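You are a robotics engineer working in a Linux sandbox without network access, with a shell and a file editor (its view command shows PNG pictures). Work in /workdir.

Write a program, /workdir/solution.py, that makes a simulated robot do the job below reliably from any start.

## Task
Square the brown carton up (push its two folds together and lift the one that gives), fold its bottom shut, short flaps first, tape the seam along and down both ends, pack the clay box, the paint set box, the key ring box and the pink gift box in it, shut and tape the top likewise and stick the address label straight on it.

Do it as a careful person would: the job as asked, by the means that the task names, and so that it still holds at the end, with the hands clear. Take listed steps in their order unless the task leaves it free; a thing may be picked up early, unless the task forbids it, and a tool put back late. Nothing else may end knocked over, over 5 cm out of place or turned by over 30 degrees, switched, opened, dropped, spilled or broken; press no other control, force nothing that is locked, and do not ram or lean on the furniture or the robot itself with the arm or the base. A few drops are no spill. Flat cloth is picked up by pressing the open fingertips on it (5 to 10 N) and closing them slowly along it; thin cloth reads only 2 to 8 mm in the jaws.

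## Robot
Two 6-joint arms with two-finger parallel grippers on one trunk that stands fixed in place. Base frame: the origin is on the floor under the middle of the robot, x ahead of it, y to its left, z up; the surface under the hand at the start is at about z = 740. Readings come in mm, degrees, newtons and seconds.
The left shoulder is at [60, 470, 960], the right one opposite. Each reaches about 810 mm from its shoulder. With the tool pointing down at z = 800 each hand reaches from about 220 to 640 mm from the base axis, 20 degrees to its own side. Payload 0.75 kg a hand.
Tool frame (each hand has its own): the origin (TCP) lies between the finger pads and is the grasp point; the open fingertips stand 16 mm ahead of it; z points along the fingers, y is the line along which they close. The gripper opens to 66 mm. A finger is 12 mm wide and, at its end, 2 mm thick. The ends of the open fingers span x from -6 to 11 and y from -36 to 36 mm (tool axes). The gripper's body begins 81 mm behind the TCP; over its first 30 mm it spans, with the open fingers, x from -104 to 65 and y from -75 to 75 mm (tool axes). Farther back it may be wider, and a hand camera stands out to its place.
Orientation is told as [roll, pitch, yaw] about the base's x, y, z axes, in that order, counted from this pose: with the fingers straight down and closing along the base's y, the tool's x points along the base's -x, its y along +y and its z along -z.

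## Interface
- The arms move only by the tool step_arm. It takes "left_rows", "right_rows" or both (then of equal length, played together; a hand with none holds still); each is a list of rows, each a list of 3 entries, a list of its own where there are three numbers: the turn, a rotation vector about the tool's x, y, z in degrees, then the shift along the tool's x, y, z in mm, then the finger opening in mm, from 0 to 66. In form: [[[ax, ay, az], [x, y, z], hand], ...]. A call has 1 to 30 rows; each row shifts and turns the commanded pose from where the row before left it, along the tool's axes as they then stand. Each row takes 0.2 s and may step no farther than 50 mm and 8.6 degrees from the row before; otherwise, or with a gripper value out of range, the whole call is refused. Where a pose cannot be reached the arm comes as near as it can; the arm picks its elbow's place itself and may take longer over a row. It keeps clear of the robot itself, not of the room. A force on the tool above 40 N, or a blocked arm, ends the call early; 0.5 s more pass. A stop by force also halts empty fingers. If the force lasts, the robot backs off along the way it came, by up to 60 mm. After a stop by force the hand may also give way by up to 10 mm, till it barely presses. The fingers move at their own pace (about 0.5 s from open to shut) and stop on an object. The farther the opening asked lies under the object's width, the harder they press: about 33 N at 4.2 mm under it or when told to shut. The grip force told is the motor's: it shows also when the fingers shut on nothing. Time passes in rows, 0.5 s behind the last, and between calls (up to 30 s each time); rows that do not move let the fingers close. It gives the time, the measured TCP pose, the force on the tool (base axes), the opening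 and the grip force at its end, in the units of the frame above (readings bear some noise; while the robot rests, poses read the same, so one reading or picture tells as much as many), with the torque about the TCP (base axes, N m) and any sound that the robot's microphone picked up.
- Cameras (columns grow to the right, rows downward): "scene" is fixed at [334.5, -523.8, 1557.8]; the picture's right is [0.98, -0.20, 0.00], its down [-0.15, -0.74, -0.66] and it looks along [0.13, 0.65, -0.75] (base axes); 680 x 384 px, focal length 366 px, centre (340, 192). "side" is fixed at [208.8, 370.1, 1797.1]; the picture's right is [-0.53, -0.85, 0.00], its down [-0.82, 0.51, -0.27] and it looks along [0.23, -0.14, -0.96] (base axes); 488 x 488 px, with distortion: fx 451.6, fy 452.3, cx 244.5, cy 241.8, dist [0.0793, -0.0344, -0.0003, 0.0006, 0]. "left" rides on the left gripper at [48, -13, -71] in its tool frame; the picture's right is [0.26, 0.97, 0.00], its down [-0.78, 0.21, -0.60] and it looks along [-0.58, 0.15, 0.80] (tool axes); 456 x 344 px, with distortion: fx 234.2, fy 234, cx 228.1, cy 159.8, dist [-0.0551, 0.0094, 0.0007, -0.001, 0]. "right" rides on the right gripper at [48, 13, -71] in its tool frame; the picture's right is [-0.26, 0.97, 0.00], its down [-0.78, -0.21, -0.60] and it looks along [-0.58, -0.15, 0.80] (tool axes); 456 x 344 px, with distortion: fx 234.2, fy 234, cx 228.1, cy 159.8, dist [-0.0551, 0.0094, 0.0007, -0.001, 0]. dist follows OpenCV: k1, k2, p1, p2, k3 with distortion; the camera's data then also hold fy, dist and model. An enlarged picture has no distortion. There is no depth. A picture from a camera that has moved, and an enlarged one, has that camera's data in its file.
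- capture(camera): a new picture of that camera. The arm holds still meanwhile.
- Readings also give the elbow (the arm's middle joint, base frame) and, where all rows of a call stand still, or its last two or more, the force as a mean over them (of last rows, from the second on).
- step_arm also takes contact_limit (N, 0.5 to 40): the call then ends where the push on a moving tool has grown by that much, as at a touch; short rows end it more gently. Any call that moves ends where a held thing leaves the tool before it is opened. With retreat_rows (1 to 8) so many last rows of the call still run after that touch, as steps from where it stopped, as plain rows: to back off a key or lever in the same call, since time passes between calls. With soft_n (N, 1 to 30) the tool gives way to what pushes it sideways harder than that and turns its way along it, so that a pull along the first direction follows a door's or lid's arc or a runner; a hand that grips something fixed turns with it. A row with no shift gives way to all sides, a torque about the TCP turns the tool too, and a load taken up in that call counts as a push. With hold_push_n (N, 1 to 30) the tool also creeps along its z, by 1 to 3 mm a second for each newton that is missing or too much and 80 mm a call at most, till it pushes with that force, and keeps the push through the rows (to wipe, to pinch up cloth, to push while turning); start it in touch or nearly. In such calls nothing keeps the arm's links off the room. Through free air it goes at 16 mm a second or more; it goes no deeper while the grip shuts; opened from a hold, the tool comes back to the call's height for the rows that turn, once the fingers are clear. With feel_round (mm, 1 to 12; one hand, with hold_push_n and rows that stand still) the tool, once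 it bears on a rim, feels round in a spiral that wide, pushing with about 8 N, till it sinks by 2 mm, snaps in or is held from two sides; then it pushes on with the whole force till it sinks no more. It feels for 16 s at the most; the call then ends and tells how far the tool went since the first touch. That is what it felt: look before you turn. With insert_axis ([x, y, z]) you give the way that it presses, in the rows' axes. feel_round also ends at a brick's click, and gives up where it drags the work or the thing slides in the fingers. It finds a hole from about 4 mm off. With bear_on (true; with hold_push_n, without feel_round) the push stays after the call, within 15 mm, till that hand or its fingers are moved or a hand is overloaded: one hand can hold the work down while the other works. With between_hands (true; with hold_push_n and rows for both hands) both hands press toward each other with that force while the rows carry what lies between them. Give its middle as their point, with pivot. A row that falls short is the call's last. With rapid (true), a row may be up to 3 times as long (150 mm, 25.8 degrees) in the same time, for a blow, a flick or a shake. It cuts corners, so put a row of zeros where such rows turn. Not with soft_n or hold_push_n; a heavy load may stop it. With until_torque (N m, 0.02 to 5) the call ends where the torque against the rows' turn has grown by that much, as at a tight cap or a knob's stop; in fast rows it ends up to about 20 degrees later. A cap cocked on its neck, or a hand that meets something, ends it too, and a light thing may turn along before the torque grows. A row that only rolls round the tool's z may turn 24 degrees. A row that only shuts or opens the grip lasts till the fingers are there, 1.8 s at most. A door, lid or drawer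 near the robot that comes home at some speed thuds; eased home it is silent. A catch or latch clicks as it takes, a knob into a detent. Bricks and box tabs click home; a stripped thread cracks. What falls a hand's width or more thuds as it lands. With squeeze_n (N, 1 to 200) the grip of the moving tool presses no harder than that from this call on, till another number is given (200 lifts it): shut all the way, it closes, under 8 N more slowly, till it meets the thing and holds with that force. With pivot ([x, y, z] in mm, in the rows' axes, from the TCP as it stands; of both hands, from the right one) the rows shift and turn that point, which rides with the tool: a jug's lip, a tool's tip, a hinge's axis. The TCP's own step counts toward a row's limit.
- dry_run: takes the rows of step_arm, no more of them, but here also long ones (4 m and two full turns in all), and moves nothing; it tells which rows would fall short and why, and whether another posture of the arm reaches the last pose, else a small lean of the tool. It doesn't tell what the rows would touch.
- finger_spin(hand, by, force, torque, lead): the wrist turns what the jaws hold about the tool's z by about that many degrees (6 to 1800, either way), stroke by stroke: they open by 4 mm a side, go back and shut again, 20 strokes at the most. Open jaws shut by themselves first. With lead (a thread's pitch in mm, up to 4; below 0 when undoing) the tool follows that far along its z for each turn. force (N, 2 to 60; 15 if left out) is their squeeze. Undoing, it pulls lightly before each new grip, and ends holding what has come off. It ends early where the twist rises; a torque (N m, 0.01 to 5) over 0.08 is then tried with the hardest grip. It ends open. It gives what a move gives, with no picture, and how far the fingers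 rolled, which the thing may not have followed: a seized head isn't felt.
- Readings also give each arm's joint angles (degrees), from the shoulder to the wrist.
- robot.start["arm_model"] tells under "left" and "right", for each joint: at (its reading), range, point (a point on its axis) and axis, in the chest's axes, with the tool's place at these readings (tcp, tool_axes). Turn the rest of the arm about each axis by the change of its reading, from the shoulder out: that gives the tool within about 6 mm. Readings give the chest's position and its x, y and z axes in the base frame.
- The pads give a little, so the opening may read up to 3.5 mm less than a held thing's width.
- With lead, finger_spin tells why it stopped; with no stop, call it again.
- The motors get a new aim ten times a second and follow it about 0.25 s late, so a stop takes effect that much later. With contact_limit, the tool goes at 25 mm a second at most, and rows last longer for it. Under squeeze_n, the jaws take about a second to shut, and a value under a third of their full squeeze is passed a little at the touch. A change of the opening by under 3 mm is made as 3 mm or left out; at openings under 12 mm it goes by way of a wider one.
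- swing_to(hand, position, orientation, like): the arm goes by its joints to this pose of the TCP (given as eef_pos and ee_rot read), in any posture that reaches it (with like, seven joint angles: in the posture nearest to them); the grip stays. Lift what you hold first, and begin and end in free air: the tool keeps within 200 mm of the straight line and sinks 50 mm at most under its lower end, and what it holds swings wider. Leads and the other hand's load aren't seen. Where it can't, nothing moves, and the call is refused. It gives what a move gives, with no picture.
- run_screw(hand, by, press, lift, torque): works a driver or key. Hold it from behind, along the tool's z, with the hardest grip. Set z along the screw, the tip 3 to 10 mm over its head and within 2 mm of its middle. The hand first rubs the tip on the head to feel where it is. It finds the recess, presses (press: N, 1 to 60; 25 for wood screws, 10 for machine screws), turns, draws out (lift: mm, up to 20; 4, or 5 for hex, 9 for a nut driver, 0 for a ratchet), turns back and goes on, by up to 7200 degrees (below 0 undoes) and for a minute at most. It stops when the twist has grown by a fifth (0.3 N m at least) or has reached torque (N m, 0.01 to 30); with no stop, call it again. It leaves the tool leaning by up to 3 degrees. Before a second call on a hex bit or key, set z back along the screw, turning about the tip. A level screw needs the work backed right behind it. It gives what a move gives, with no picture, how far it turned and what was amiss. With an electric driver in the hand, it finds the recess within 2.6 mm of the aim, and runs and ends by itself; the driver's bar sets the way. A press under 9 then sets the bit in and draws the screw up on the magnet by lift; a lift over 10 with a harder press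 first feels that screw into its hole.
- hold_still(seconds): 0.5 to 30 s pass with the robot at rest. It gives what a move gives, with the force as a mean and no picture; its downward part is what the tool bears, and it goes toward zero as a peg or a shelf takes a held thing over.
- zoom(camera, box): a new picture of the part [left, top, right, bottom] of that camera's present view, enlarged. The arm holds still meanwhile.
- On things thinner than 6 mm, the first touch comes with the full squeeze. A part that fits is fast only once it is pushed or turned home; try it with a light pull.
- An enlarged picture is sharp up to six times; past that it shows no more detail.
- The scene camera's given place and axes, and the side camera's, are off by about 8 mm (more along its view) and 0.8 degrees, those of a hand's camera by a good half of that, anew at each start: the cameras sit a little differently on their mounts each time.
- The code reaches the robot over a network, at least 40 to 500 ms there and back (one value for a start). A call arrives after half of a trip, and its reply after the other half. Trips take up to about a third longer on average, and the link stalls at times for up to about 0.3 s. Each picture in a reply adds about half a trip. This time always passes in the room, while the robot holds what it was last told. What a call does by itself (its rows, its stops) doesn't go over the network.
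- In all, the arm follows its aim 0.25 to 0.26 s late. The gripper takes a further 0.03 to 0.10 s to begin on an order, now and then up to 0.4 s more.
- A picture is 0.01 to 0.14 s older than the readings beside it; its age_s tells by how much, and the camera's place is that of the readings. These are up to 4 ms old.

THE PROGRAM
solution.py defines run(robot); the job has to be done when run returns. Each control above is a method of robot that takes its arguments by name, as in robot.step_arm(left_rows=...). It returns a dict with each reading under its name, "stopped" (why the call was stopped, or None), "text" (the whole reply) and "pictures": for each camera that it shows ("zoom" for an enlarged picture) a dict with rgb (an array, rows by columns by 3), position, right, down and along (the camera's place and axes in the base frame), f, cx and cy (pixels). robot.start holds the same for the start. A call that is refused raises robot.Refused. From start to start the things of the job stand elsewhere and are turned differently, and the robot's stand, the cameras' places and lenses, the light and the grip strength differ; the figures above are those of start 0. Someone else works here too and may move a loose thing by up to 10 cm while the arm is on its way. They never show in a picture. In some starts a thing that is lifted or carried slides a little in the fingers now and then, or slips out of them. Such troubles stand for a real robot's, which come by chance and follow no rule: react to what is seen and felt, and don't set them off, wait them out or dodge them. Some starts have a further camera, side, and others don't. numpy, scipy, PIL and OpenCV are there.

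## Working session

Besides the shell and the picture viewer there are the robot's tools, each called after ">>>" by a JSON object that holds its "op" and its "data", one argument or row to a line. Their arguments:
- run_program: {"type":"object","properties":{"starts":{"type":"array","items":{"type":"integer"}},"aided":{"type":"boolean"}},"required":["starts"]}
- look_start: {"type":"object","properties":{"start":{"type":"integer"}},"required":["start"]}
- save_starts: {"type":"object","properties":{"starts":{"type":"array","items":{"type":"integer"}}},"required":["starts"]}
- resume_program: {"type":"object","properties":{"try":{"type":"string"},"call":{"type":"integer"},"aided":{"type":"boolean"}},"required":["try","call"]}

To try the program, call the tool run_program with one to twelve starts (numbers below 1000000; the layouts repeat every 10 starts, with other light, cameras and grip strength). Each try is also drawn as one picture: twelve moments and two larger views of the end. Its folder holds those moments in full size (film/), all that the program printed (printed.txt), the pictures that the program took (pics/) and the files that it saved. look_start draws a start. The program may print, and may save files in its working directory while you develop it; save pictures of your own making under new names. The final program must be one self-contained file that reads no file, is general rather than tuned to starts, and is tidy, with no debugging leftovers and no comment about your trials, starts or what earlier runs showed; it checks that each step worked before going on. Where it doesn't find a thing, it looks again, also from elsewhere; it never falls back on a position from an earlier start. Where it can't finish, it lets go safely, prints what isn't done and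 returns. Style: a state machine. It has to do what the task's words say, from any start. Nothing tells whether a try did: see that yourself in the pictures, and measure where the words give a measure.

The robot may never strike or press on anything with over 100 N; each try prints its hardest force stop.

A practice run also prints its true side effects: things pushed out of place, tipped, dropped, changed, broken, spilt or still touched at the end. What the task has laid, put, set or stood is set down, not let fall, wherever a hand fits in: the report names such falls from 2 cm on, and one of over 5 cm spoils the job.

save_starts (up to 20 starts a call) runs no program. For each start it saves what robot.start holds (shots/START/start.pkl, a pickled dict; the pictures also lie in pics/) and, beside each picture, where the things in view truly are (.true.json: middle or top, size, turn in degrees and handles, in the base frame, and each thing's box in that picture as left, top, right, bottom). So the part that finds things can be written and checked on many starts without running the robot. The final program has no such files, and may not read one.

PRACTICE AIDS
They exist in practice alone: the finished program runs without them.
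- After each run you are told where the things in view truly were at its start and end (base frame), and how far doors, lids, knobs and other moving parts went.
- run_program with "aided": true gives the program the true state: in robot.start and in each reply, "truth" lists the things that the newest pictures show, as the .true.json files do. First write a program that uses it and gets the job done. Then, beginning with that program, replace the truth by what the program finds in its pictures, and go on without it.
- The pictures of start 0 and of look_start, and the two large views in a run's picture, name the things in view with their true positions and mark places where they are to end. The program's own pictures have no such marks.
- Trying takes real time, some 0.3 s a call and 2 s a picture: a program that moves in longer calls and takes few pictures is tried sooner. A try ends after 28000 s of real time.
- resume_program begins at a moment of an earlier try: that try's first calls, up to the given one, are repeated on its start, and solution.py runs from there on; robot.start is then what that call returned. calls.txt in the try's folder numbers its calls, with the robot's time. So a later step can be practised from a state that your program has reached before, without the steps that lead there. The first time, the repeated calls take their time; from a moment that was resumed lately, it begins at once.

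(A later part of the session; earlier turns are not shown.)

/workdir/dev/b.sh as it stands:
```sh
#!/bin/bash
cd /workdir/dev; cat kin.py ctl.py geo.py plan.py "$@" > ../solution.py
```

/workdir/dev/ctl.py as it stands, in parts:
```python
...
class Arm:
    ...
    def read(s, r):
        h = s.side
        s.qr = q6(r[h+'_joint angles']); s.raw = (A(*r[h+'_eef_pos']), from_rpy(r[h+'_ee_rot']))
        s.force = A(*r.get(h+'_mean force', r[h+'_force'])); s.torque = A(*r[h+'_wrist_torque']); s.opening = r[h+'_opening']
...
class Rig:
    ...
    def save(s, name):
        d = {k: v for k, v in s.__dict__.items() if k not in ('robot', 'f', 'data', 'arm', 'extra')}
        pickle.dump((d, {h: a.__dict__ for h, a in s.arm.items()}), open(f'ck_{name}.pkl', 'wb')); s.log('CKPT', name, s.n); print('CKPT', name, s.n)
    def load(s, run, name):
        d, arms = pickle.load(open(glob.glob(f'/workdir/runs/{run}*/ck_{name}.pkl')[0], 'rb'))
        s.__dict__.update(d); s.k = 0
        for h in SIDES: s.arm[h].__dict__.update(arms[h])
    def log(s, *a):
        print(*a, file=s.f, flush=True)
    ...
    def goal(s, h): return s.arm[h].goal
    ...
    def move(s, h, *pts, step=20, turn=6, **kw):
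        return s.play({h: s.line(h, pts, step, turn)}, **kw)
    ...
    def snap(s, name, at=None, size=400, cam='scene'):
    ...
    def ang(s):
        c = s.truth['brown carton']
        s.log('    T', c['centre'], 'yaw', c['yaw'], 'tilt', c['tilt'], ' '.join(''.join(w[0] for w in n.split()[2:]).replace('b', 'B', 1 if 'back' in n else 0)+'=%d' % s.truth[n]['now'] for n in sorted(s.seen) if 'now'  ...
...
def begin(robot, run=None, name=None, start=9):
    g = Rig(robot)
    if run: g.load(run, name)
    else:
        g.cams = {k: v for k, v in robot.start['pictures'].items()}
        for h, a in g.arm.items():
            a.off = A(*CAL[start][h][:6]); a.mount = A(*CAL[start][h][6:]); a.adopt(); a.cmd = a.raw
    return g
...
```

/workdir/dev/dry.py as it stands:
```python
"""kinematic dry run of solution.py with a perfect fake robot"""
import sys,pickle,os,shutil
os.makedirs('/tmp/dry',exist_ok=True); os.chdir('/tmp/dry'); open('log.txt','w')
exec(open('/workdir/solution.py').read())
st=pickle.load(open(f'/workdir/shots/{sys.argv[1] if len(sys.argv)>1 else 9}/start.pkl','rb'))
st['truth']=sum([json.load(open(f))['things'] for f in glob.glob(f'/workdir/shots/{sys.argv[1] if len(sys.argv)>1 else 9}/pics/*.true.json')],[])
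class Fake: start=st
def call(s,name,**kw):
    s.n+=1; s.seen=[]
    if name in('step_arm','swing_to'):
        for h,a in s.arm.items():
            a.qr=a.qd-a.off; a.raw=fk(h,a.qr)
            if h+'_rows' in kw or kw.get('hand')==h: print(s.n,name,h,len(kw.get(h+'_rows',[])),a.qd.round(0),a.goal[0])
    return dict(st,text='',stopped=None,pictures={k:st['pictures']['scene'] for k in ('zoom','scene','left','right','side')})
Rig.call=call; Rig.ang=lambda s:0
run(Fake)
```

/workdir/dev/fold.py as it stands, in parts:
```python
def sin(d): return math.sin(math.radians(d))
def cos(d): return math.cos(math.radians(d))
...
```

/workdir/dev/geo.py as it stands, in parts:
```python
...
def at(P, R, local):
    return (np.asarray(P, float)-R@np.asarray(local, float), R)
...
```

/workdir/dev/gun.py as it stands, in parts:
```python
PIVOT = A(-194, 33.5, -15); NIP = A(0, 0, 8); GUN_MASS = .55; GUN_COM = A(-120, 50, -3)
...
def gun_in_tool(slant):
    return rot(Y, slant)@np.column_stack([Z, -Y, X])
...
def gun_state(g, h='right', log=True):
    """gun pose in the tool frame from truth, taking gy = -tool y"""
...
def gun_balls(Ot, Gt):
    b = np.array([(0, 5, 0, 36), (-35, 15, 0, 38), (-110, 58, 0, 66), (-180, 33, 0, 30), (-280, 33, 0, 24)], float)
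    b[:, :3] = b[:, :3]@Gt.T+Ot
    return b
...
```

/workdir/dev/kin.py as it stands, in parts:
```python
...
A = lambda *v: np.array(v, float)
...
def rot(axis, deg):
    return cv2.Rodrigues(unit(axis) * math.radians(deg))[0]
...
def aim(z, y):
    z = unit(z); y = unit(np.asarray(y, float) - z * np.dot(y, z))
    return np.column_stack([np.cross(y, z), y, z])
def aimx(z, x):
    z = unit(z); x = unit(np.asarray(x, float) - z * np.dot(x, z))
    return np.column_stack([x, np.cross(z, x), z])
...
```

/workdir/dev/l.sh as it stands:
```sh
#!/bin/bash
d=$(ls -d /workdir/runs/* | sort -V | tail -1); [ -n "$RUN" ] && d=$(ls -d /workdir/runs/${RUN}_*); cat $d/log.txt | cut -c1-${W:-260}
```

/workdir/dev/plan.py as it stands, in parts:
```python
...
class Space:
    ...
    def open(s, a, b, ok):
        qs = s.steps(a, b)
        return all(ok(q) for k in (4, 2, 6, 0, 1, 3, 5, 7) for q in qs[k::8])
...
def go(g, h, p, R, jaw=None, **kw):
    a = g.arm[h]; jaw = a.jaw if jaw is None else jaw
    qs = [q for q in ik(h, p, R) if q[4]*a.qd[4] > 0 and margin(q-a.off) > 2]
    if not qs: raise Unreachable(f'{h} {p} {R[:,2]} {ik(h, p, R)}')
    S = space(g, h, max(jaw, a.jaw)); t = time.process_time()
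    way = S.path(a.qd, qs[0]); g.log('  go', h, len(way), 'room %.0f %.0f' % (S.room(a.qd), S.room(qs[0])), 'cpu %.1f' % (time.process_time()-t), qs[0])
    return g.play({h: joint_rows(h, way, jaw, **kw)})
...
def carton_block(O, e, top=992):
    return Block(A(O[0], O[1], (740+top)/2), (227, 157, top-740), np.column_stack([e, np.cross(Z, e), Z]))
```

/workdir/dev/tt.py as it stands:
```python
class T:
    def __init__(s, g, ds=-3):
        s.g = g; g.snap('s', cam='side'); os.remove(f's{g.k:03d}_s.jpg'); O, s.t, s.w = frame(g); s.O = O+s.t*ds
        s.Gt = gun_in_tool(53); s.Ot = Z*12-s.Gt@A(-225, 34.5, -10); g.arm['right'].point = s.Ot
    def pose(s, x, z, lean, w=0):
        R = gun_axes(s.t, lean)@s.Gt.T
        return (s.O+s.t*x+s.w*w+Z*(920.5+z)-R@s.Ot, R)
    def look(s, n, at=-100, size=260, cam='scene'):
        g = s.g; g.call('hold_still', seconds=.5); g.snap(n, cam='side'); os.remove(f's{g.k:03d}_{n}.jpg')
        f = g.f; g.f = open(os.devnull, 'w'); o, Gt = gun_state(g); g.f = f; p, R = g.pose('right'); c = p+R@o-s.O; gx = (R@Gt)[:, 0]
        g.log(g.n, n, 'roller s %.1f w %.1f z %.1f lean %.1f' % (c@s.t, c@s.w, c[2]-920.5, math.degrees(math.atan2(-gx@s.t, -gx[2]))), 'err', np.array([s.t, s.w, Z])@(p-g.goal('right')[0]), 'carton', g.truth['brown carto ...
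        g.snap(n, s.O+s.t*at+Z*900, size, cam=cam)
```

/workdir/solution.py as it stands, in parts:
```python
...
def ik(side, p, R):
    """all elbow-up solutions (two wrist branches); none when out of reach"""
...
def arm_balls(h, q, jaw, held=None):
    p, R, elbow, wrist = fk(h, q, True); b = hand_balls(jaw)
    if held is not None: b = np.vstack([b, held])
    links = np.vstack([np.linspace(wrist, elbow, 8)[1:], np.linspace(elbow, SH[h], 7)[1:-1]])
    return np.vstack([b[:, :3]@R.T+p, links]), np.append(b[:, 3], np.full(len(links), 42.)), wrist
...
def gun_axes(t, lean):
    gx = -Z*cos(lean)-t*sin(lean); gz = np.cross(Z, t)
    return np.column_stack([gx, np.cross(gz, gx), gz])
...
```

View /workdir/pics/m.png

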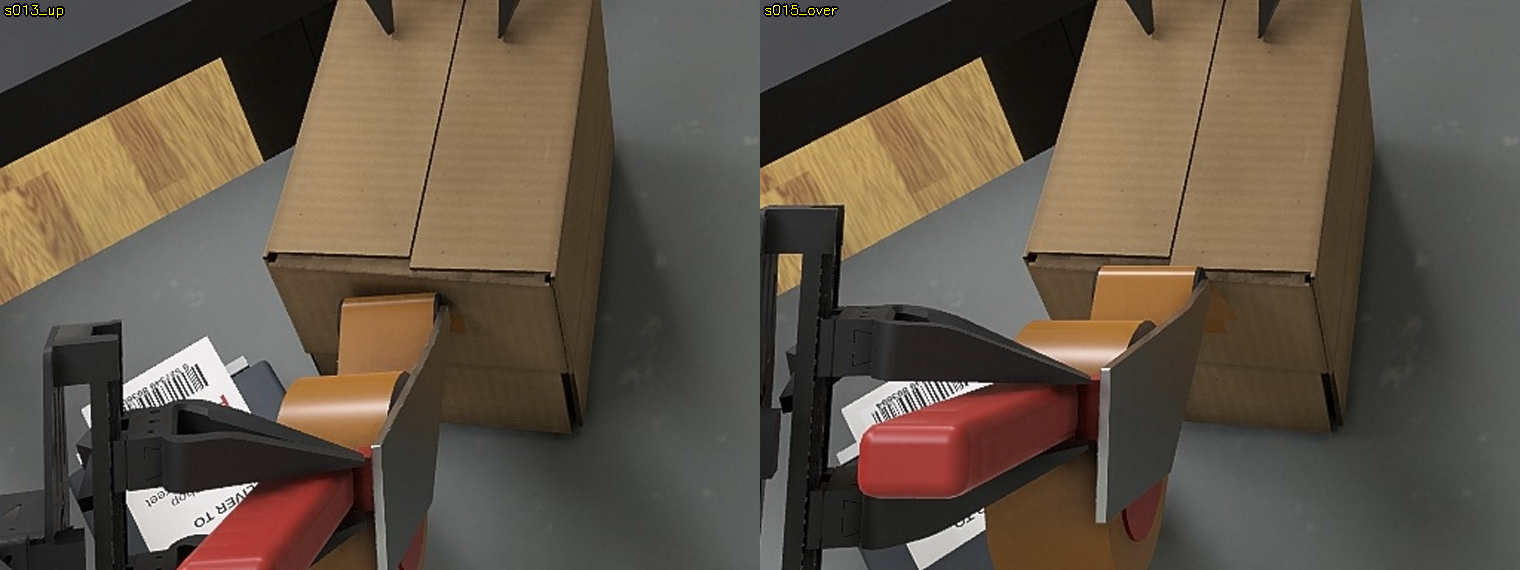

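```bash
cd /workdir/dev; ls ../runs/062_start9 ../runs/062_start9/pics | head -40; python3 - <<'E'
import json,glob
for f in sorted(glob.glob('/workdir/shots/9/pics/*.true.json')):
    for t in json.load(open(f))['things']:
        if 'gun' in t['name'] or 'tape' in t['name']: print(f,t)
E
```

```text
../runs/062_start9:
calls.txt
ck_near.pkl
ck_up.pkl
film
film.png
log.txt
pics
printed.txt
s003_near.jpg
s005_touch.jpg
s007_f4.jpg
s009_f7.jpg
s011_f10.jpg
s013_up.jpg
s015_over.jpg
solution.py

../runs/062_start9/pics:
215_zoom.json
215_zoom.png
216_side.json
216_side.png
221_side.json
221_side.png
222_zoom.json
222_zoom.png
225_side.json
225_side.png
226_zoom.json
226_zoom.png
229_side.json
229_side.png
230_zoom.json
230_zoom.png
233_side.json
233_side.png
234_zoom.json
234_zoom.png
237_side.json
```

```bash
cd /workdir/dev; cat > t45.py <<'E'
def run(robot):
    g = begin(robot, '062', 'near'); k = T(g); t = k.t; w = k.w; P = k.pose
    k.Ot, k.Gt = gun_state(g); g.log(g.truth['red tape gun']); p, R = g.pose('right'); g.log(p, R.round(3).tolist(), k.Gt.round(3).tolist())
    g.log('G', (R@k.Gt).round(3).tolist())
    c = p+R@k.Ot
    g.snap('a', c, 130, cam='side'); g.snap('b', c, 130); g.snap('c', cam='right'); g.snap('d', c+Z*80-t*80, 400, cam='side')
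E
./b.sh fold.py gun.py tt.py t45.py
```

```text
(no output)
```

>>> {"op": "resume_program", "data": {
  "try": "runs/062_start9",
  "call": 188,
  "aided": true
}}

```text
start 9: the program ran to its end; ended at 304 s after 5 calls; force stops 0; side effects: carton back bottom is still touched; carton front bottom is still touched; ca gun is still touched; picture: runs/063_start9/film.png
truly, at the start (base frame, mm): brown carton middle [430.0, 100.0, 742.0], turned -90.0 degrees; clay box middle [344.0, 476.0, 765.0], turned 67.0 degrees; brown carton inside top [385.0, 100.0, 818.0], turned -90.0 degrees; paint set box middle [415.0, 441.0, 763.0], turned 60.0 degrees; key ring box middle [487.0, 406.0, 761.0], turned 70.0 degrees; pink gift box middle [559.0, 371.0, 767.0], turned 57.0 degrees; address label middle [469.0, -250.0, 815.0], turned -90.0 degrees; brown carton back bottom flap middle [341.0, -50.0, 751.0], turned to 0.0 degrees (shut 90.0, open 0.0); brown carton back wall middle [430.0, -50.0, 751.0], turned to 178.0 degrees (shut 90.0, open 0.0); brown carton front bottom flap middle [341.0, 100.0, 742.0], turned to 0.0 degrees (shut 90.0, open 0.0); brown carton left bottom flap middle [345.0, 135.0, 748.0], turned to 0.0 degrees (shut 90.0, open 0.0); order ware board middle [449.0, 419.0, 744.0], turned 64.0 degrees; brown carton left wall middle [430.0, 135.0, 748.0], turned to 2.0 degrees (shut 90.0, open 0.0); door lever middle [89.0, 671.0, 1021.0], turned to -0.0 degrees (shut 0.0, open 40.0); brown carton back top flap middle [519.0, -50.0, 751.0], turned to 0.0 degrees (shut 90.0, open 0.0); brown carton front top flap middle [519.0, 100.0, 742.0], turned to 0.0 degrees (shut 90.0, open 0.0)
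truly, at the end (base frame, mm): brown carton middle [372.0, -99.0, 866.0], turned -39.0 degrees; clay box middle [344.0, 476.0, 765.0], turned 67.0 degrees; brown carton inside top [421.0, -40.0, 911.0], turned -39.0 degrees; paint set box middle [415.0, 441.0, 763.0], turned 60.0 degrees; key ring box middle [487.0, 406.0, 761.0], turned 70.0 degrees; pink gift box middle [559.0, 371.0, 767.0], turned 57.0 degrees; address label middle [469.0, -250.0, 815.0], turned -90.0 degrees; brown carton left bottom flap middle [366.0, 4.0, 908.0], turned to 97.4 degrees (shut 90.0, open 0.0); brown carton front bottom flap middle [397.0, -70.0, 917.0], turned to 90.5 degrees (shut 90.0, open 0.0); brown carton back bottom flap middle [451.0, -14.0, 917.0], turned to 90.5 degrees (shut 90.0, open 0.0); red tape gun middle [640.0, -216.0, 940.0], turned 142.0 degrees; brown carton left wall middle [337.0, 29.0, 866.0], turned to 87.4 degrees (shut 90.0, open 0.0); brown carton back wall middle [475.0, 15.0, 866.0], turned to 92.6 degrees (shut 90.0, open 0.0); brown carton right bottom flap middle [482.0, -88.0, 907.0], turned to 98.6 degrees (shut 90.0, open 0.0); brown carton left top flap middle [338.0, 29.0, 781.0], turned to -0.0 degrees (shut 90.0, open 0.0); brown carton right wall middle [510.0, -113.0, 866.0], turned to 87.4 degrees (shut 90.0, open 0.0)
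truly, parts that move: brown carton back bottom flap turns from 90 (shut) to 0 (open) degrees: 0 at the start, 0 to 90.5 on the way, 90.5 at the end; brown carton back wall turns from 90 (shut) to 0 (open) degrees: 178 at the start, 92.6 to 178 on the way, 92.6 at the end; brown carton front bottom flap turns from 90 (shut) to 0 (open) degrees: 0 at the start, 0 to 90.5 on the way, 90.5 at the end; brown carton left bottom flap turns from 90 (shut) to 0 (open) degrees: 0 at the start, 0 to 97.6 on the way, 97.4 at the end; brown carton left wall turns from 90 (shut) to 0 (open) degrees: 2 at the start, 2 to 87.4 on the way, 87.4 at the end; door lever turns from 0 (shut) to 40 (open) degrees: -0 at the start, -0 to -0 on the way, -0 at the end; brown carton back top flap turns from 90 (shut) to 0 (open) degrees: 0 at the start, 0 to 0 on the way, 0 at the end; brown carton front top flap turns from 90 (shut) to 0 (open) degrees: 0 at the start, 0 to 0 on the way, 0 at the end
```

```bash
cd /workdir/dev; W=600 ./l.sh; python3 mos.py 2 700 's0*.jpg'
```

```text
    gun slant 70.8 inplane -0.1 pivot in gun [-192.    33.6  -13.4] open 21.9 roller [ 533.2 -132.2  875.8] seen
{'name': 'red tape gun', 'centre': [640.0, -216.0, 940.0], 'size': [307.0, 125.0, 58.0], 'yaw': 142.0, 'tilt': 91, 'foot_top_z': [788.0, 1093.0], 'handles': [[683.0, -249.0, 1018.0]]}
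[ 664.1 -226.9  989.4] [[-0.732, -0.55, 0.403], [0.151, 0.446, 0.882], [-0.664, 0.706, -0.244]] [[0.944, 0.002, 0.33], [0.002, -1.0, 0.0], [0.33, 0.001, -0.944]]
G [[-0.559, 0.549, -0.621], [0.434, -0.445, -0.783], [-0.707, -0.708, 0.011]]
/workdir/runs/063_start9 4 (1400, 1400, 3)
```

View /workdir/pics/m.png

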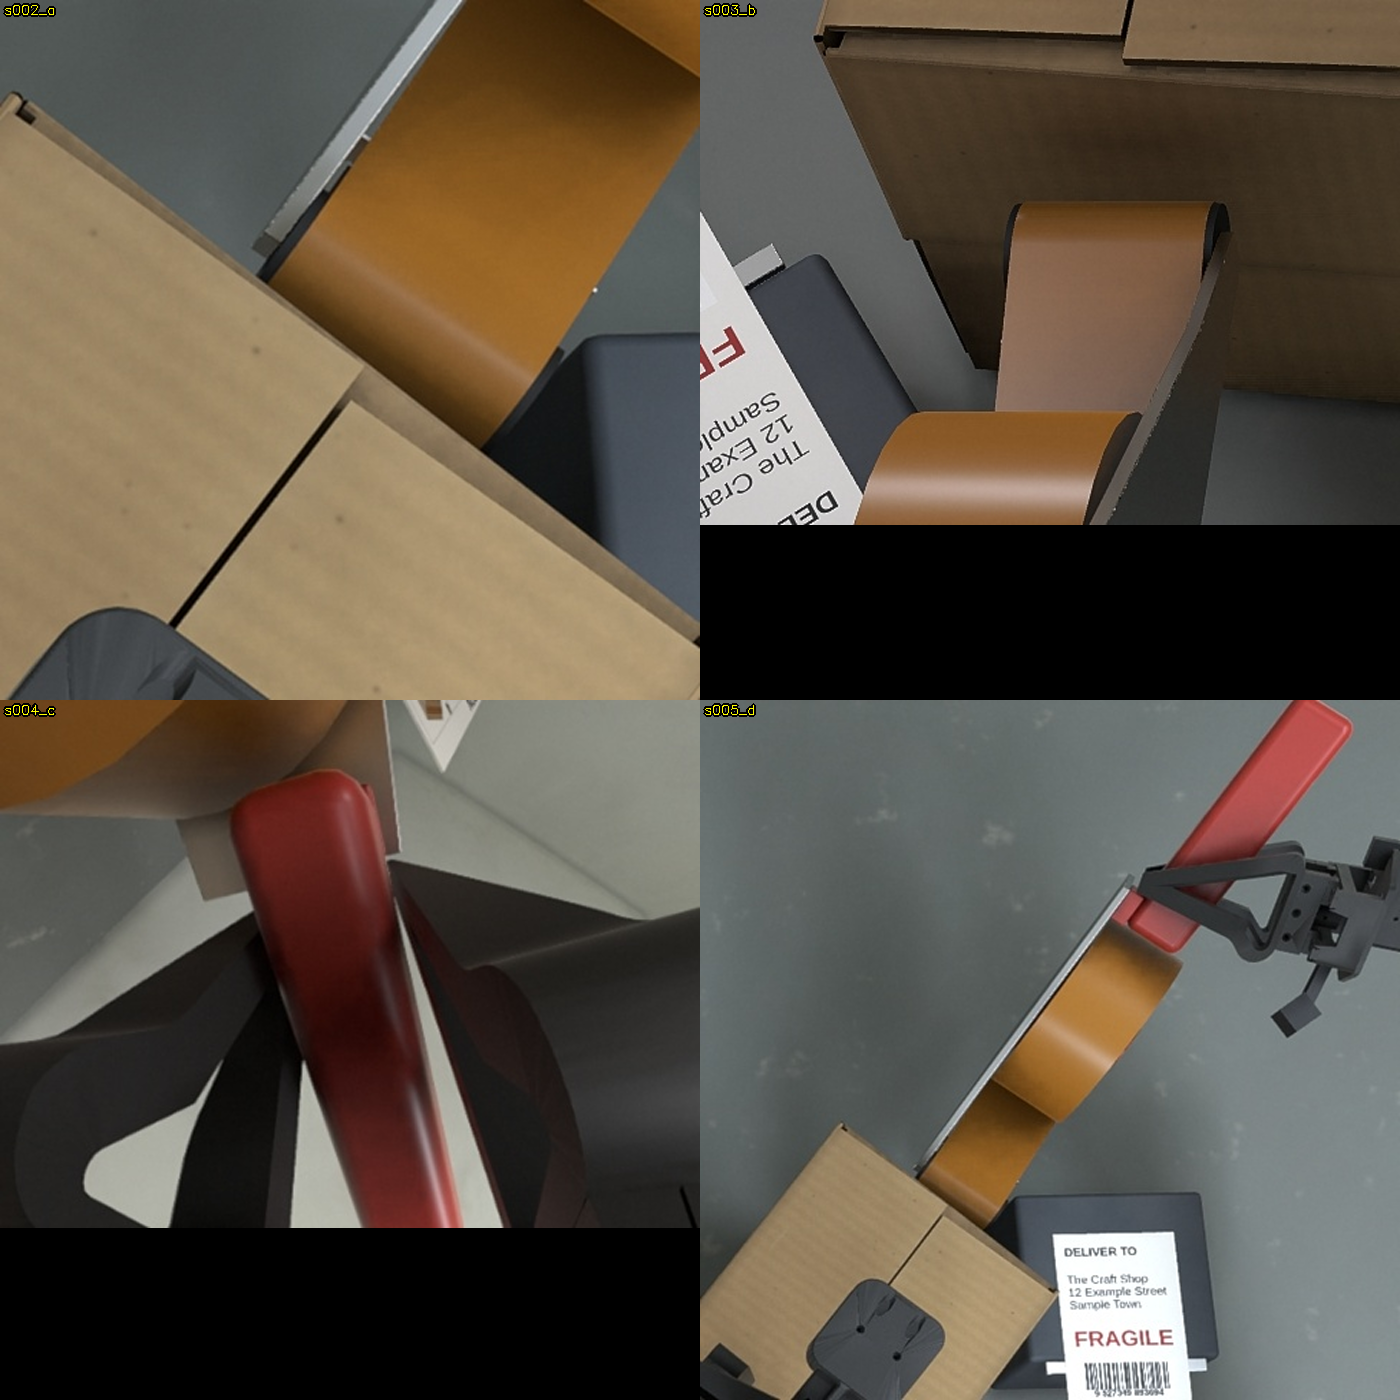

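```bash
cd /workdir/dev; cat > t46.py <<'E'
def run(robot):
    g = begin(robot, '062', 'near'); k = T(g); t = k.t; w = k.w; P = k.pose
    if 'DRY' in os.environ: k.O, k.t, k.w = A(421, -42, 0), rot(Z, 141)@X, rot(Z, 141)@Y; t, w = k.t, k.w; k.Gt = gun_in_tool(70); k.Ot = NIP-k.Gt@PIVOT; g.truth['red tape gun'] = dict(centre=[455,-405,769],yaw=0,handles=[[361,-422,769]])
    else: k.Ot, k.Gt = gun_state(g)
    g.arm['right'].point = k.Ot
    mv = lambda *w, **kw: g.move('right', *w, **dict(dict(step=5, turn=2), **kw))
    def st(*w, **kw):
        mv(*w, **kw); p, R = g.pose('right'); c = p+R@k.Ot-k.O
        g.log(g.n, 's %.1f w %.1f z %.1f' % (c@t, c@k.w, c[2]-920.5), g.arm['right'].force)
    L = -62
    mv(P(-140, -70, L, 0), step=10)
    st(P(-127, -70, L, 0), P(-125.5, -70, L, 0)+(0, t*12))
    for z in range(-64, -3, 6): st(P(-125.5, z, L, 0))
    k.look('up', -110, 300)
    st(P(-135, 0, L, 0)+(0, t*0), P(-135, 24, -35, 0), P(-112, 26, -5, 0), turn=4, step=8); k.look('over', -110, 300)
    st(P(-110, 12, 0, 0)+(0, -Z*8))
    st(P(-30, 12, 5, 0)); k.look('half'); g.save('half')
    pL, RL = g.goal('left'); g.move('left', (pL, RL, 66, Z*0), (pL+Z*40,), (pL+Z*60+w*170,))
    st(P(104, 12, 45, 0))
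    R2 = aim(-Z*cos(35)-w*sin(35), t); p2 = at(k.O+Z*920.5-t*10+w*20, R2, (0, 0, 16))[0]
    g.move('left', (p2+Z*50+w*30, R2, 0), (p2+Z*15,)); g.move('left', (p2, R2, 0, -Z*20), step=5); k.look('hold', 0, 400); g.ang()
    g.save('hold'); L = 62
    st(P(104, 26, 48, 0)+(0, t*0), P(138, 26, 55, 0), P(138, -4, L, 0))
    st(P(125.5, -4, L, 0)+(0, -t*12))
    for z in range(-10, -71, -6): st(P(125.5, z, L, 0))
    k.look('down', 0, 400, 'side'); g.ang(); g.save('down')
E
./b.sh fold.py gun.py tt.py t46.py; DRY=1 python3 dry.py 9 | tail -1
```

```text
218 step_arm right 24 [ 85.  22.  82. -84.  47.  49.] [ 255.2  101.9 1095.3]Traceback (most recent call last):
  File "/workdir/dev/dry.py", line 16, in <module>
    run(Fake)
    ~~~^^^^^^
  File "<string>", line 425, in run
  File "<string>", line 168, in move
  File "<string>", line 150, in play
  File "<string>", line 105, in row
  File "<string>", line 99, in solve
Unreachable: left [ 298.1 -136.2  992.1] [ 0.5 -0.2 -0.8]
```

```bash
cd /workdir/dev; python3 - <<'E'
s=open('t46.py').read()
s=s.replace("R2 = aim(-Z*cos(35)-w*sin(35), t); p2 = at(k.O+Z*920.5-t*10+w*20, R2, (0, 0, 16))[0]","u = rot(Z, 90)@X; R2 = aimx(-Z*cos(35)-u*sin(35), u); p2 = at(k.O+Z*920.5-t*5+w*15, R2, (0, 0, 16))[0]")
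s=s.replace("g.move('left', (p2+Z*50+w*30, R2, 0), (p2+Z*15,)); ","g.extra = [carton_block(k.O, t, 922)]; g.go('left', p2+Z*35, R2, 0); g.move('left', (p2+Z*8,)); ")
s=s.replace("    g.arm['right'].point = k.Ot\n","    g.arm['right'].point = k.Ot; g.arm['right'].held = gun_balls(k.Ot, k.Gt)\n")
open('t46.py','w').write(s)
E
./b.sh fold.py gun.py tt.py t46.py; DRY=1 python3 dry.py 9 | tail -22; grep go /tmp/dry/log.txt
```

```text
CKPT half 215
216 step_arm left 15 [ 77.  47.  36. -22.  69.  39.] [ 276.5 -145.9  994.1]
217 step_arm right 30 [ 69.   9.  95. -79.  26.  58.] [ 346.9   27.6 1111.3]
218 step_arm right 24 [ 85.  22.  82. -84.  47.  49.] [ 255.2  101.9 1095.3]
219 step_arm left 23 [ 49.  40.  54.  26.  61. -49.] [415.4 -47.6 968.6]
220 step_arm left 2 [ 49.  41.  58.  27.  57. -51.] [415.4 -47.6 941.6]
221 step_arm left 4 [ 49.  41.  59.  27.  56. -52.] [415.4 -47.6 933.6]
CKPT hold 224
225 step_arm right 25 [ 93.  37.  71. -90.  59.  42.] [ 195.7  150.1 1038.4]
226 step_arm right 3 [ 92.  35.  74. -91.  58.  44.] [ 205.4  142.2 1038.4]
227 step_arm right 2 [ 92.  36.  75. -92.  58.  45.] [ 205.4  142.2 1032.4]
228 step_arm right 2 [ 92.  36.  75. -92.  58.  46.] [ 205.4  142.2 1026.4]
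229 step_arm right 2 [ 92.  37.  76. -93.  58.  47.] [ 205.4  142.2 1020.4]
230 step_arm right 2 [ 92.  37.  76. -93.  58.  48.] [ 205.4  142.2 1014.4]
231 step_arm right 2 [ 92.  37.  76. -94.  58.  49.] [ 205.4  142.2 1008.4]
232 step_arm right 2 [ 92.  38.  77. -94.  58.  50.] [ 205.4  142.2 1002.4]
233 step_arm right 2 [ 92.  39.  77. -95.  58.  51.] [205.4 142.2 996.4]
234 step_arm right 2 [ 92.  39.  77. -95.  58.  52.] [205.4 142.2 990.4]
235 step_arm right 2 [ 92.  40.  77. -96.  58.  53.] [205.4 142.2 984.4]
236 step_arm right 2 [ 92.  40.  78. -96.  58.  54.] [205.4 142.2 978.4]
237 step_arm right 2 [ 92.  41.  78. -97.  58.  55.] [205.4 142.2 972.4]
CKPT down 240
  go left 4 room -68 -37 cpu 0.0 [ 48.6  39.8  54.   25.7  61.1 -48.9]
```

```bash
cd /workdir/dev; sed -i 's/rot(Z, 141)@Y;/-rot(Z, 141)@Y;/' t46.py; ./b.sh fold.py gun.py tt.py t46.py; DRY=1 python3 dry.py 9 | grep left; grep go /tmp/dry/log.txt
```

```text
216 step_arm left 15 [39. 18. 85.  1. 42. -1.] [490.5 118.3 994.1]
219 step_arm left 9 [ 45.  39.  56.  27.  62. -53.] [434.3 -24.3 968.6]
220 step_arm left 2 [ 45.  39.  60.  28.  58. -55.] [434.3 -24.3 941.6]
221 step_arm left 4 [ 45.  40.  61.  29.  57. -56.] [434.3 -24.3 933.6]
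  go left 3 room 18 -34 cpu 0.0 [ 45.4  38.7  56.   27.2  61.7 -52.6]
```

```bash
cd /workdir/dev; cat > /tmp/q.py <<'E'
exec(open('/workdir/solution.py').read())
O,t,w=A(421,-42,0),rot(Z,141)@X,-rot(Z,141)@Y
Gt=gun_in_tool(70); Ot=NIP-Gt@PIVOT
u = rot(Z, 90)@X
for az in (90,70,55):
  for tilt in (35,45):
    u = rot(Z, az)@X; R2 = aimx(-Z*cos(tilt)-u*sin(tilt), u); p2 = at(O+Z*920.5-t*5+w*15, R2, (0, 0, 16))[0]
    qs=ik('left',p2,R2)
    if not qs: print(az,tilt,'no'); continue
    PL,rL,_=arm_balls('left',qs[0],0)
    out=[]
    for s,z,l in ((104,12,45),(104,12,55),(138,26,55),(138,26,62),(125,-4,62),(125,-60,62)):
        R = gun_axes(t, l)@Gt.T; p=O+t*s+Z*(920.5+z)-R@Ot
        PR,rR,_=arm_balls('right',ik('right',p,R)[0],22,gun_balls(Ot,Gt))
        e=np.linalg.norm(PL[:,None]-PR,axis=-1)-rR-rL[:,None]; i,j=np.unravel_index(e.argmin(),e.shape); out.append((round(e.min()),int(i),int(j)))
    print(az,tilt,qs[0],out)
E
python3 /tmp/q.py
```

```text
90 35 [ 45.4  39.8  60.7  28.8  56.6 -55.8] [(-12, 12, 26), (2, 12, 26), (22, 12, 24), (22, 12, 24), (29, 12, 26), (36, 12, 26)]
90 45 [ 43.1  36.7  71.1  44.5  47.4 -70.6] [(-10, 12, 25), (-4, 12, 25), (13, 12, 24), (13, 12, 24), (23, 12, 25), (27, 12, 26)]
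70 35 [ 42.9  50.2  41.4  33.   75.7 -71.8] [(5, 12, 26), (18, 12, 26), (38, 12, 24), (38, 12, 24), (43, 12, 26), (50, 12, 26)]
70 45 [ 40.2  47.5  51.2  45.1  69.6 -81.8] [(14, 12, 26), (22, 12, 25), (37, 12, 24), (37, 12, 24), (46, 12, 25), (48, 12, 26)]
55 35 no
55 45 no
```

```bash
cd /workdir/dev; sed -i 's/u = rot(Z, 90)@X; R2 = aimx(-Z\*cos(35)-u\*sin(35), u)/u = rot(Z, 74)@X; R2 = aimx(-Z*cos(42)-u*sin(42), u)/; s/P(104, 12, 45, 0)/P(104, 12, 55, 0)/; s/P(104, 26, 48, 0)/P(104, 26, 55, 0)/; s/g.go(.left., p2+Z\*35, R2, 0); g.move(.left., (p2+Z\*8,))/g.go("left", p2+Z*35+w*40, R2, 0); g.move("left", (p2+Z*8,))/' t46.py; ./b.sh fold.py gun.py tt.py t46.py; DRY=1 python3 dry.py 9 | grep left; grep go /tmp/dry/log.txt
```

```text
216 step_arm left 15 [39. 18. 85.  1. 42. -1.] [490.5 118.3 994.1]
219 step_arm left 11 [ 37.  44.  49.  41.  73. -76.] [462.4   7.9 967.4]
220 step_arm left 3 [ 41.  45.  53.  41.  67. -76.] [437.3 -23.2 940.4]
221 step_arm left 4 [ 41.  45.  54.  41.  66. -77.] [437.3 -23.2 932.4]
  go left 3 room 28 24 cpu 0.0 [ 37.2  44.2  49.1  40.6  73.5 -76.1]
```

>>> {"op": "resume_program", "data": {
  "try": "runs/062_start9",
  "call": 188,
  "aided": true
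}}

```text
start 9: the program ran to its end; ended at 380 s after 52 calls; force stops 0; side effects: carton back bottom is still touched; ca gun is still touched; picture: runs/064_start9/film.png
truly, at the start (base frame, mm): brown carton middle [430.0, 100.0, 742.0], turned -90.0 degrees; clay box middle [344.0, 476.0, 765.0], turned 67.0 degrees; brown carton inside top [385.0, 100.0, 818.0], turned -90.0 degrees; paint set box middle [415.0, 441.0, 763.0], turned 60.0 degrees; key ring box middle [487.0, 406.0, 761.0], turned 70.0 degrees; pink gift box middle [559.0, 371.0, 767.0], turned 57.0 degrees; address label middle [469.0, -250.0, 815.0], turned -90.0 degrees; brown carton back bottom flap middle [341.0, -50.0, 751.0], turned to 0.0 degrees (shut 90.0, open 0.0); brown carton back wall middle [430.0, -50.0, 751.0], turned to 178.0 degrees (shut 90.0, open 0.0); brown carton front bottom flap middle [341.0, 100.0, 742.0], turned to 0.0 degrees (shut 90.0, open 0.0); brown carton left bottom flap middle [345.0, 135.0, 748.0], turned to 0.0 degrees (shut 90.0, open 0.0); order ware board middle [449.0, 419.0, 744.0], turned 64.0 degrees; brown carton left wall middle [430.0, 135.0, 748.0], turned to 2.0 degrees (shut 90.0, open 0.0); door lever middle [89.0, 671.0, 1021.0], turned to -0.0 degrees (shut 0.0, open 40.0); brown carton back top flap middle [519.0, -50.0, 751.0], turned to 0.0 degrees (shut 90.0, open 0.0); brown carton front top flap middle [519.0, 100.0, 742.0], turned to 0.0 degrees (shut 90.0, open 0.0)
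truly, at the end (base frame, mm): brown carton middle [372.0, -101.0, 866.0], turned -39.0 degrees; clay box middle [344.0, 476.0, 765.0], turned 67.0 degrees; brown carton inside top [420.0, -42.0, 911.0], turned -39.0 degrees; paint set box middle [415.0, 441.0, 763.0], turned 60.0 degrees; key ring box middle [487.0, 406.0, 761.0], turned 70.0 degrees; pink gift box middle [559.0, 371.0, 767.0], turned 57.0 degrees; address label middle [469.0, -250.0, 815.0], turned -90.0 degrees; brown carton back bottom flap middle [450.0, -16.0, 917.0], turned to 90.6 degrees (shut 90.0, open 0.0); brown carton front bottom flap middle [396.0, -71.0, 917.0], turned to 90.3 degrees (shut 90.0, open 0.0); brown carton left bottom flap middle [365.0, 2.0, 908.0], turned to 97.3 degrees (shut 90.0, open 0.0); red tape gun middle [258.0, 88.0, 951.0], turned -40.0 degrees; brown carton back wall middle [474.0, 13.0, 866.0], turned to 92.6 degrees (shut 90.0, open 0.0); brown carton right bottom flap middle [481.0, -90.0, 907.0], turned to 98.6 degrees (shut 90.0, open 0.0); brown carton left wall middle [337.0, 27.0, 866.0], turned to 87.4 degrees (shut 90.0, open 0.0); brown carton right wall middle [509.0, -115.0, 866.0], turned to 87.4 degrees (shut 90.0, open 0.0); brown carton back top flap middle [474.0, 14.0, 778.0], turned to -0.7 degrees (shut 90.0, open 0.0)
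truly, parts that move: brown carton back bottom flap turns from 90 (shut) to 0 (open) degrees: 0 at the start, 0 to 90.6 on the way, 90.6 at the end; brown carton back wall turns from 90 (shut) to 0 (open) degrees: 178 at the start, 92.6 to 178 on the way, 92.6 at the end; brown carton front bottom flap turns from 90 (shut) to 0 (open) degrees: 0 at the start, 0 to 90.5 on the way, 90.3 at the end; brown carton left bottom flap turns from 90 (shut) to 0 (open) degrees: 0 at the start, 0 to 97.5 on the way, 97.3 at the end; brown carton left wall turns from 90 (shut) to 0 (open) degrees: 2 at the start, 2 to 87.4 on the way, 87.4 at the end; door lever turns from 0 (shut) to 40 (open) degrees: -0 at the start, -0 to -0 on the way, -0 at the end; brown carton back top flap turns from 90 (shut) to 0 (open) degrees: 0 at the start, -0.8 to 0.5 on the way, -0.7 at the end; brown carton front top flap turns from 90 (shut) to 0 (open) degrees: 0 at the start, 0 to 0 on the way, 0 at the end
CKPT half 215
CKPT hold 224
CKPT down 240
```

```bash
cd /workdir/dev; ./l.sh; python3 mos.py 3 500 's0*.jpg'
```

```text
    gun slant 70.8 inplane -0.1 pivot in gun [-192.    33.6  -13.4] open 21.9 roller [ 533.2 -132.2  875.8] seen
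191 s -128.2 w -1.4 z -77.5 [ 23.2  -3.4 -11.1]
192 s -127.8 w -3.4 z -76.7 [ 21.   -1.8 -12.6]
193 s -126.7 w -4.0 z -73.2 [ 17.3  -1.7 -12.3]
194 s -126.0 w -3.5 z -65.9 [ 15.8  -2.4 -12.2]
195 s -125.2 w -4.5 z -62.8 [  9.8  -3.  -11.9]
196 s -124.2 w -4.8 z -57.3 [  6.7  -3.2 -12.7]
197 s -122.8 w -3.6 z -49.5 [ 11.4  -2.5 -13.3]
198 s -122.5 w -3.5 z -42.3 [  9.4  -2.2 -12.1]
199 s -122.2 w -2.9 z -36.6 [  7.5  -2.  -12.4]
200 s -122.1 w -2.9 z -30.6 [  7.4  -2.5 -12.4]
201 s -121.3 w -2.8 z -24.8 [  9.7  -2.7 -11.9]
202 s -121.1 w -3.2 z -19.4 [  6.8  -3.1 -12. ]
204 up roller s -127.3 w -12.0 z -32.1 lean -55.8 err [ 6.6  1.7 -8.5] carton [372.0, -99.0, 866.0]
207 s -107.3 w 2.2 z 24.6 [13.4  5.5 -3.8]
209 over roller s -109.7 w 11.3 z 22.9 lean -5.7 err [-0.9  2.  -2.8] carton [372.0, -99.0, 866.0]
  NOTE 211 heard: rip
211 s -109.8 w -0.6 z 10.2 [11.2  4.6  0.5]
  NOTE 212 heard: rip, rip
212 s -27.9 w -0.1 z 10.9 [8.2 5.7 0.9]
214 half roller s -27.7 w 8.6 z 10.1 lean 3.9 err [-3.3  0.3 -1.7] carton [372.0, -99.0, 866.0]
CKPT half 215
  NOTE 217 heard: rip
  NOTE 218 heard: rip, rip, rip, rip
218 s 106.7 w -5.0 z 0.4 [  1.6 -11.8  -2. ]
  go left 3 room 27 24 cpu 0.0 [ 37.   44.5  48.6  40.6  73.7 -76.1]
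223 hold roller s 97.8 w -1.3 z 9.7 lean 58.0 err [ 0.3 -1.  -8.3] carton [371.0, -101.0, 866.0]
    T [371.0, -101.0, 866.0] yaw -39.0 tilt 90 Bbf=90 Btf=0 Bw=92 fbf=90 lbf=97 lw=87 rbf=98 rw=87
CKPT hold 224
225 s 143.4 w -2.1 z -10.4 [ 0.3 -1.1 -0.9]
  NOTE 226 heard: snap, rip
226 s 115.7 w -0.3 z -19.6 [-2.6 15.6 -8.5]
227 s 115.7 w -0.6 z -20.5 [-1.6  3.9 -0.1]
228 s 115.8 w -0.9 z -23.9 [-2.8  3.5  0.6]
229 s 115.9 w -0.9 z -30.7 [-3.   2.1  0.8]
230 s 115.7 w -0.9 z -36.2 [-2.5  2.6  0.1]
231 s 115.7 w -0.4 z -42.4 [-1.8  1.6  0.7]
232 s 115.5 w -1.0 z -49.0 [-2.5  2.2  0.5]
233 s 115.2 w -1.1 z -54.9 [-2.5  2.8  0.4]
234 s 114.8 w -1.4 z -61.0 [-1.8  3.   0.9]
235 s 114.6 w -1.1 z -66.1 [-2.4  3.   0.1]
236 s 114.1 w -1.7 z -73.2 [-1.2  0.7  0.3]
237 s 114.2 w -1.4 z -79.9 [-2.2 -0.8  0.6]
239 down roller s 122.4 w -2.7 z -92.1 lean 54.9 err [-18.7   4.4  -1.4] carton [372.0, -101.0, 866.0]
    T [372.0, -101.0, 866.0] yaw -39.0 tilt 90 Bbf=90 Btf=0 Bw=92 fbf=90 lbf=97 lw=87 rbf=98 rw=87
CKPT down 240
/workdir/runs/064_start9 5 (875, 1500, 3)
```

View /workdir/pics/m.png

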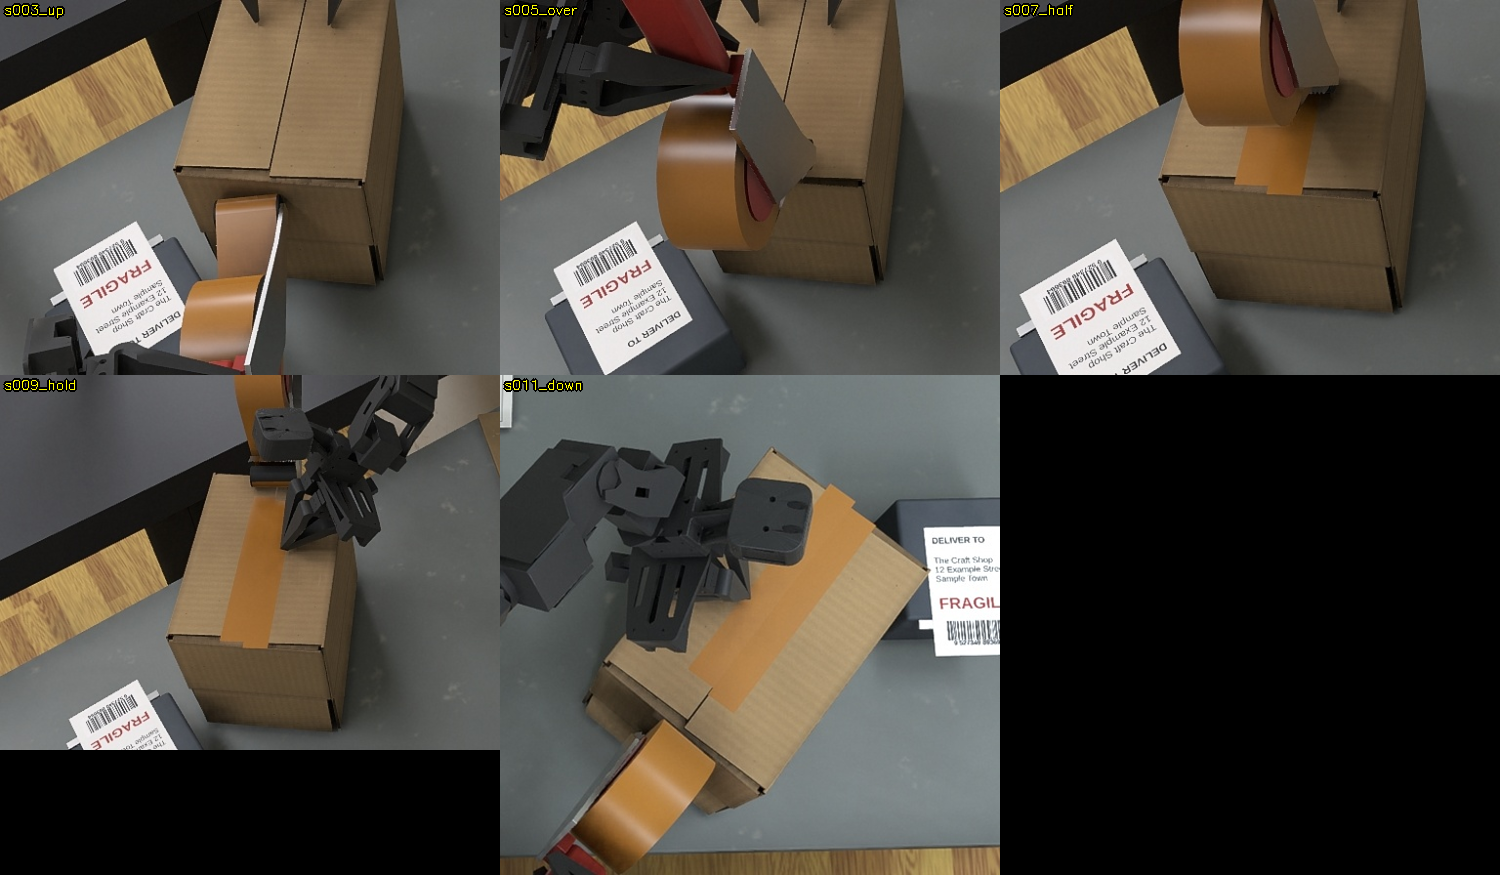

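```bash
cd /workdir/dev; for r in 054 056 057; do echo == $r; sed -n '/^def run/,$p' ../runs/${r}_*/solution.py | cut -c1-220; RUN=$r W=130 ./l.sh | head -42; done
```

```text
== 054
def run(robot):
    g = begin(robot, '053', 's70'); k = T(g); t = k.t; P = k.pose
    k.Gt = gun_in_tool(70.7); k.Ot = A(217.2, 34.8, 77.9); g.arm['right'].point = k.Ot
    mv = lambda *w, **kw: g.move('right', *w, **dict(dict(step=5, turn=2), **kw))
    mv(P(-150, 30, 0, 4), P(-112, 30, 0, 4), step=12); k.look('over')
    mv(P(-112, 12, 0, 4)+(0, -Z*4)); k.look('press')
    mv(P(-112, 35, 0, 4)+(0, t*0), P(-150, 30, 0, 4)); k.look('out')
    mv(P(-150, -22, -8, 4)); k.look('low')
    mv(P(-125.5, -22, -8, 4)+(0, t*6)); k.look('wall')
    mv(P(-125.5, -55, -8, 4)); k.look('down')
    mv(P(-150, -50, -8, 4)+(0, t*0), P(-150, 30, 10, 4), P(-120, 70, 30, 4)); k.look('away')
214 over roller s -109.2 w 2.4 z 24.5 lean -0.5 err [ 0.1  1.7 -5.5] carton [386.0, -84.0, 866.0]
218 press roller s -106.6 w 3.1 z 10.1 lean -1.2 err [-0.1  0.7 -3.6] carton [386.0, -84.0, 866.0]
222 out roller s -144.4 w 3.1 z 30.7 lean -0.8 err [ 2.4  0.4 -0.2] carton [386.0, -84.0, 866.0]
226 low roller s -145.7 w 2.7 z -18.5 lean -8.1 err [4.3 0.1 3.3] carton [386.0, -84.0, 866.0]
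  NOTE 228 heard: rip
230 wall roller s -126.5 w 4.0 z -28.1 lean -6.7 err [ 4.2  3.8 -4.6] carton [386.0, -84.0, 866.0]
234 down roller s -125.6 w 3.6 z -58.1 lean -6.7 err [ 5.   2.6 -2.1] carton [386.0, -84.0, 866.0]
  NOTE 236 heard: snap
239 away roller s -111.3 w 2.3 z 62.9 lean 28.2 err [ 0.7  1.8 -4.3] carton [386.0, -84.0, 866.0]
== 056
def run(robot):
    g = begin(robot, '053', 's70'); k = T(g); t = k.t; w = k.w; P = k.pose
    k.Gt = gun_in_tool(70.7); k.Ot = A(217.2, 34.8, 77.9); g.arm['right'].point = k.Ot
    mv = lambda *w, **kw: g.move('right', *w, **dict(dict(step=5, turn=2), **kw))
    def st(*w):
        mv(*w); p, R = g.pose('right'); c = p+R@k.Ot-k.O
        g.log(g.n, 's %.1f w %.1f z %.1f' % (c@t, c@k.w, c[2]-920.5)); return 'rip' in g.r['text']
    def Q(s, z, lean, w, yaw):
        p, R = P(s, z, lean, w); return at(p+R@k.Ot, rot(Z, yaw)@R, k.Ot)
    for ww, yaw, f in ((-6, 2.6, 7), (-6, 2.6, 12), (6, -3, 12), (0, 7, 12)):
        g.log('\nTRIAL', ww, yaw, f)
        mv(Q(-135, -62, -8, ww, yaw)); hit = st(Q(-125.5, -62, -8, ww, yaw)+(0, t*f))
        for z in range(-52, -5, 10): hit |= st(Q(-125.5, z, -8, ww, yaw))
        mv(Q(-135, -12, -8, ww, yaw)+(0, t*0))
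        if hit: break
    mv(P(-150, 30, 10, 4), P(-125, 50, 30, 4)); k.look('away')

TRIAL -6 2.6 7
213 s -124.7 w -5.5 z -68.6
214 s -124.6 w -5.9 z -59.9
215 s -124.4 w -6.0 z -49.8
216 s -124.7 w -6.9 z -40.7
217 s -123.5 w -6.8 z -30.0
218 s -123.4 w -6.6 z -20.9
223 away roller s -115.0 w 3.1 z 42.7 lean 27.5 err [ 0.7  2.  -4.1] carton [386.0, -84.0, 866.0]
== 057
def run(robot):
    g = begin(robot, '053', 's70'); k = T(g); t = k.t; w = k.w; P = k.pose
    k.Gt = gun_in_tool(70.7); k.Ot = A(217.2, 34.8, 77.9); g.arm['right'].point = k.Ot
    mv = lambda *w, **kw: g.move('right', *w, **dict(dict(step=5, turn=2), **kw))
    def st(*w):
        mv(*w); p, R = g.pose('right'); c = p+R@k.Ot-k.O
        g.log(g.n, 's %.1f w %.1f z %.1f' % (c@t, c@k.w, c[2]-920.5)); return 'heard' in g.r['text']
    def Q(s, z, lean, w, yaw):
        p, R = P(s, z, lean, w); return at(p+R@k.Ot, rot(Z, yaw)@R, k.Ot)
    for ww, yaw, f in ((-6, 2.6, 12), (6, -3, 12), (0, 7, 12), (0, 2, 16)):
        g.log('\nTRIAL', ww, yaw, f)
        mv(Q(-135, -62, -8, ww, yaw)); hit = st(Q(-125.5, -62, -8, ww, yaw)+(0, t*f))
        for z in range(-52, -5, 10): hit |= st(Q(-125.5, z, -8, ww, yaw))
        mv(Q(-135, -12, -8, ww, yaw)+(0, t*0))
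        if hit: break
    mv(P(-150, 30, 10, 4), P(-125, 50, 30, 4)); k.look('away')

TRIAL -6 2.6 12
213 s -112.7 w -1.1 z -68.3
214 s -112.3 w -2.3 z -59.4
215 s -111.9 w -2.7 z -50.4
216 s -111.1 w -2.8 z -40.4
217 s -111.2 w -1.9 z -29.0
218 s -111.5 w -2.3 z -20.0

TRIAL 6 -3 12
221 s -111.0 w 10.6 z -68.7
222 s -108.8 w 9.1 z -60.8
223 s -109.1 w 10.6 z -48.4
224 s -107.7 w 9.7 z -40.0
225 s -108.2 w 9.5 z -32.1
226 s -107.7 w 9.1 z -21.4

TRIAL 0 7 12
229 s -110.5 w 3.8 z -68.6
230 s -110.7 w 3.2 z -60.3
231 s -109.9 w 3.1 z -50.9
232 s -109.5 w 3.0 z -41.4
233 s -109.5 w 3.4 z -30.1
234 s -110.0 w 3.1 z -20.5

TRIAL 0 2 16
237 s -98.2 w 7.9 z -68.1
238 s -97.5 w 6.3 z -61.4
239 s -97.3 w 6.3 z -52.8
240 s -96.9 w 5.5 z -40.9
241 s -97.5 w 5.7 z -31.7
242 s -97.6 w 6.2 z -20.5
247 away roller s -116.3 w -2.6 z 35.7 lean 27.5 err [ 2.2  1.  -5.8] carton [386.0, -84.0, 866.0]
```

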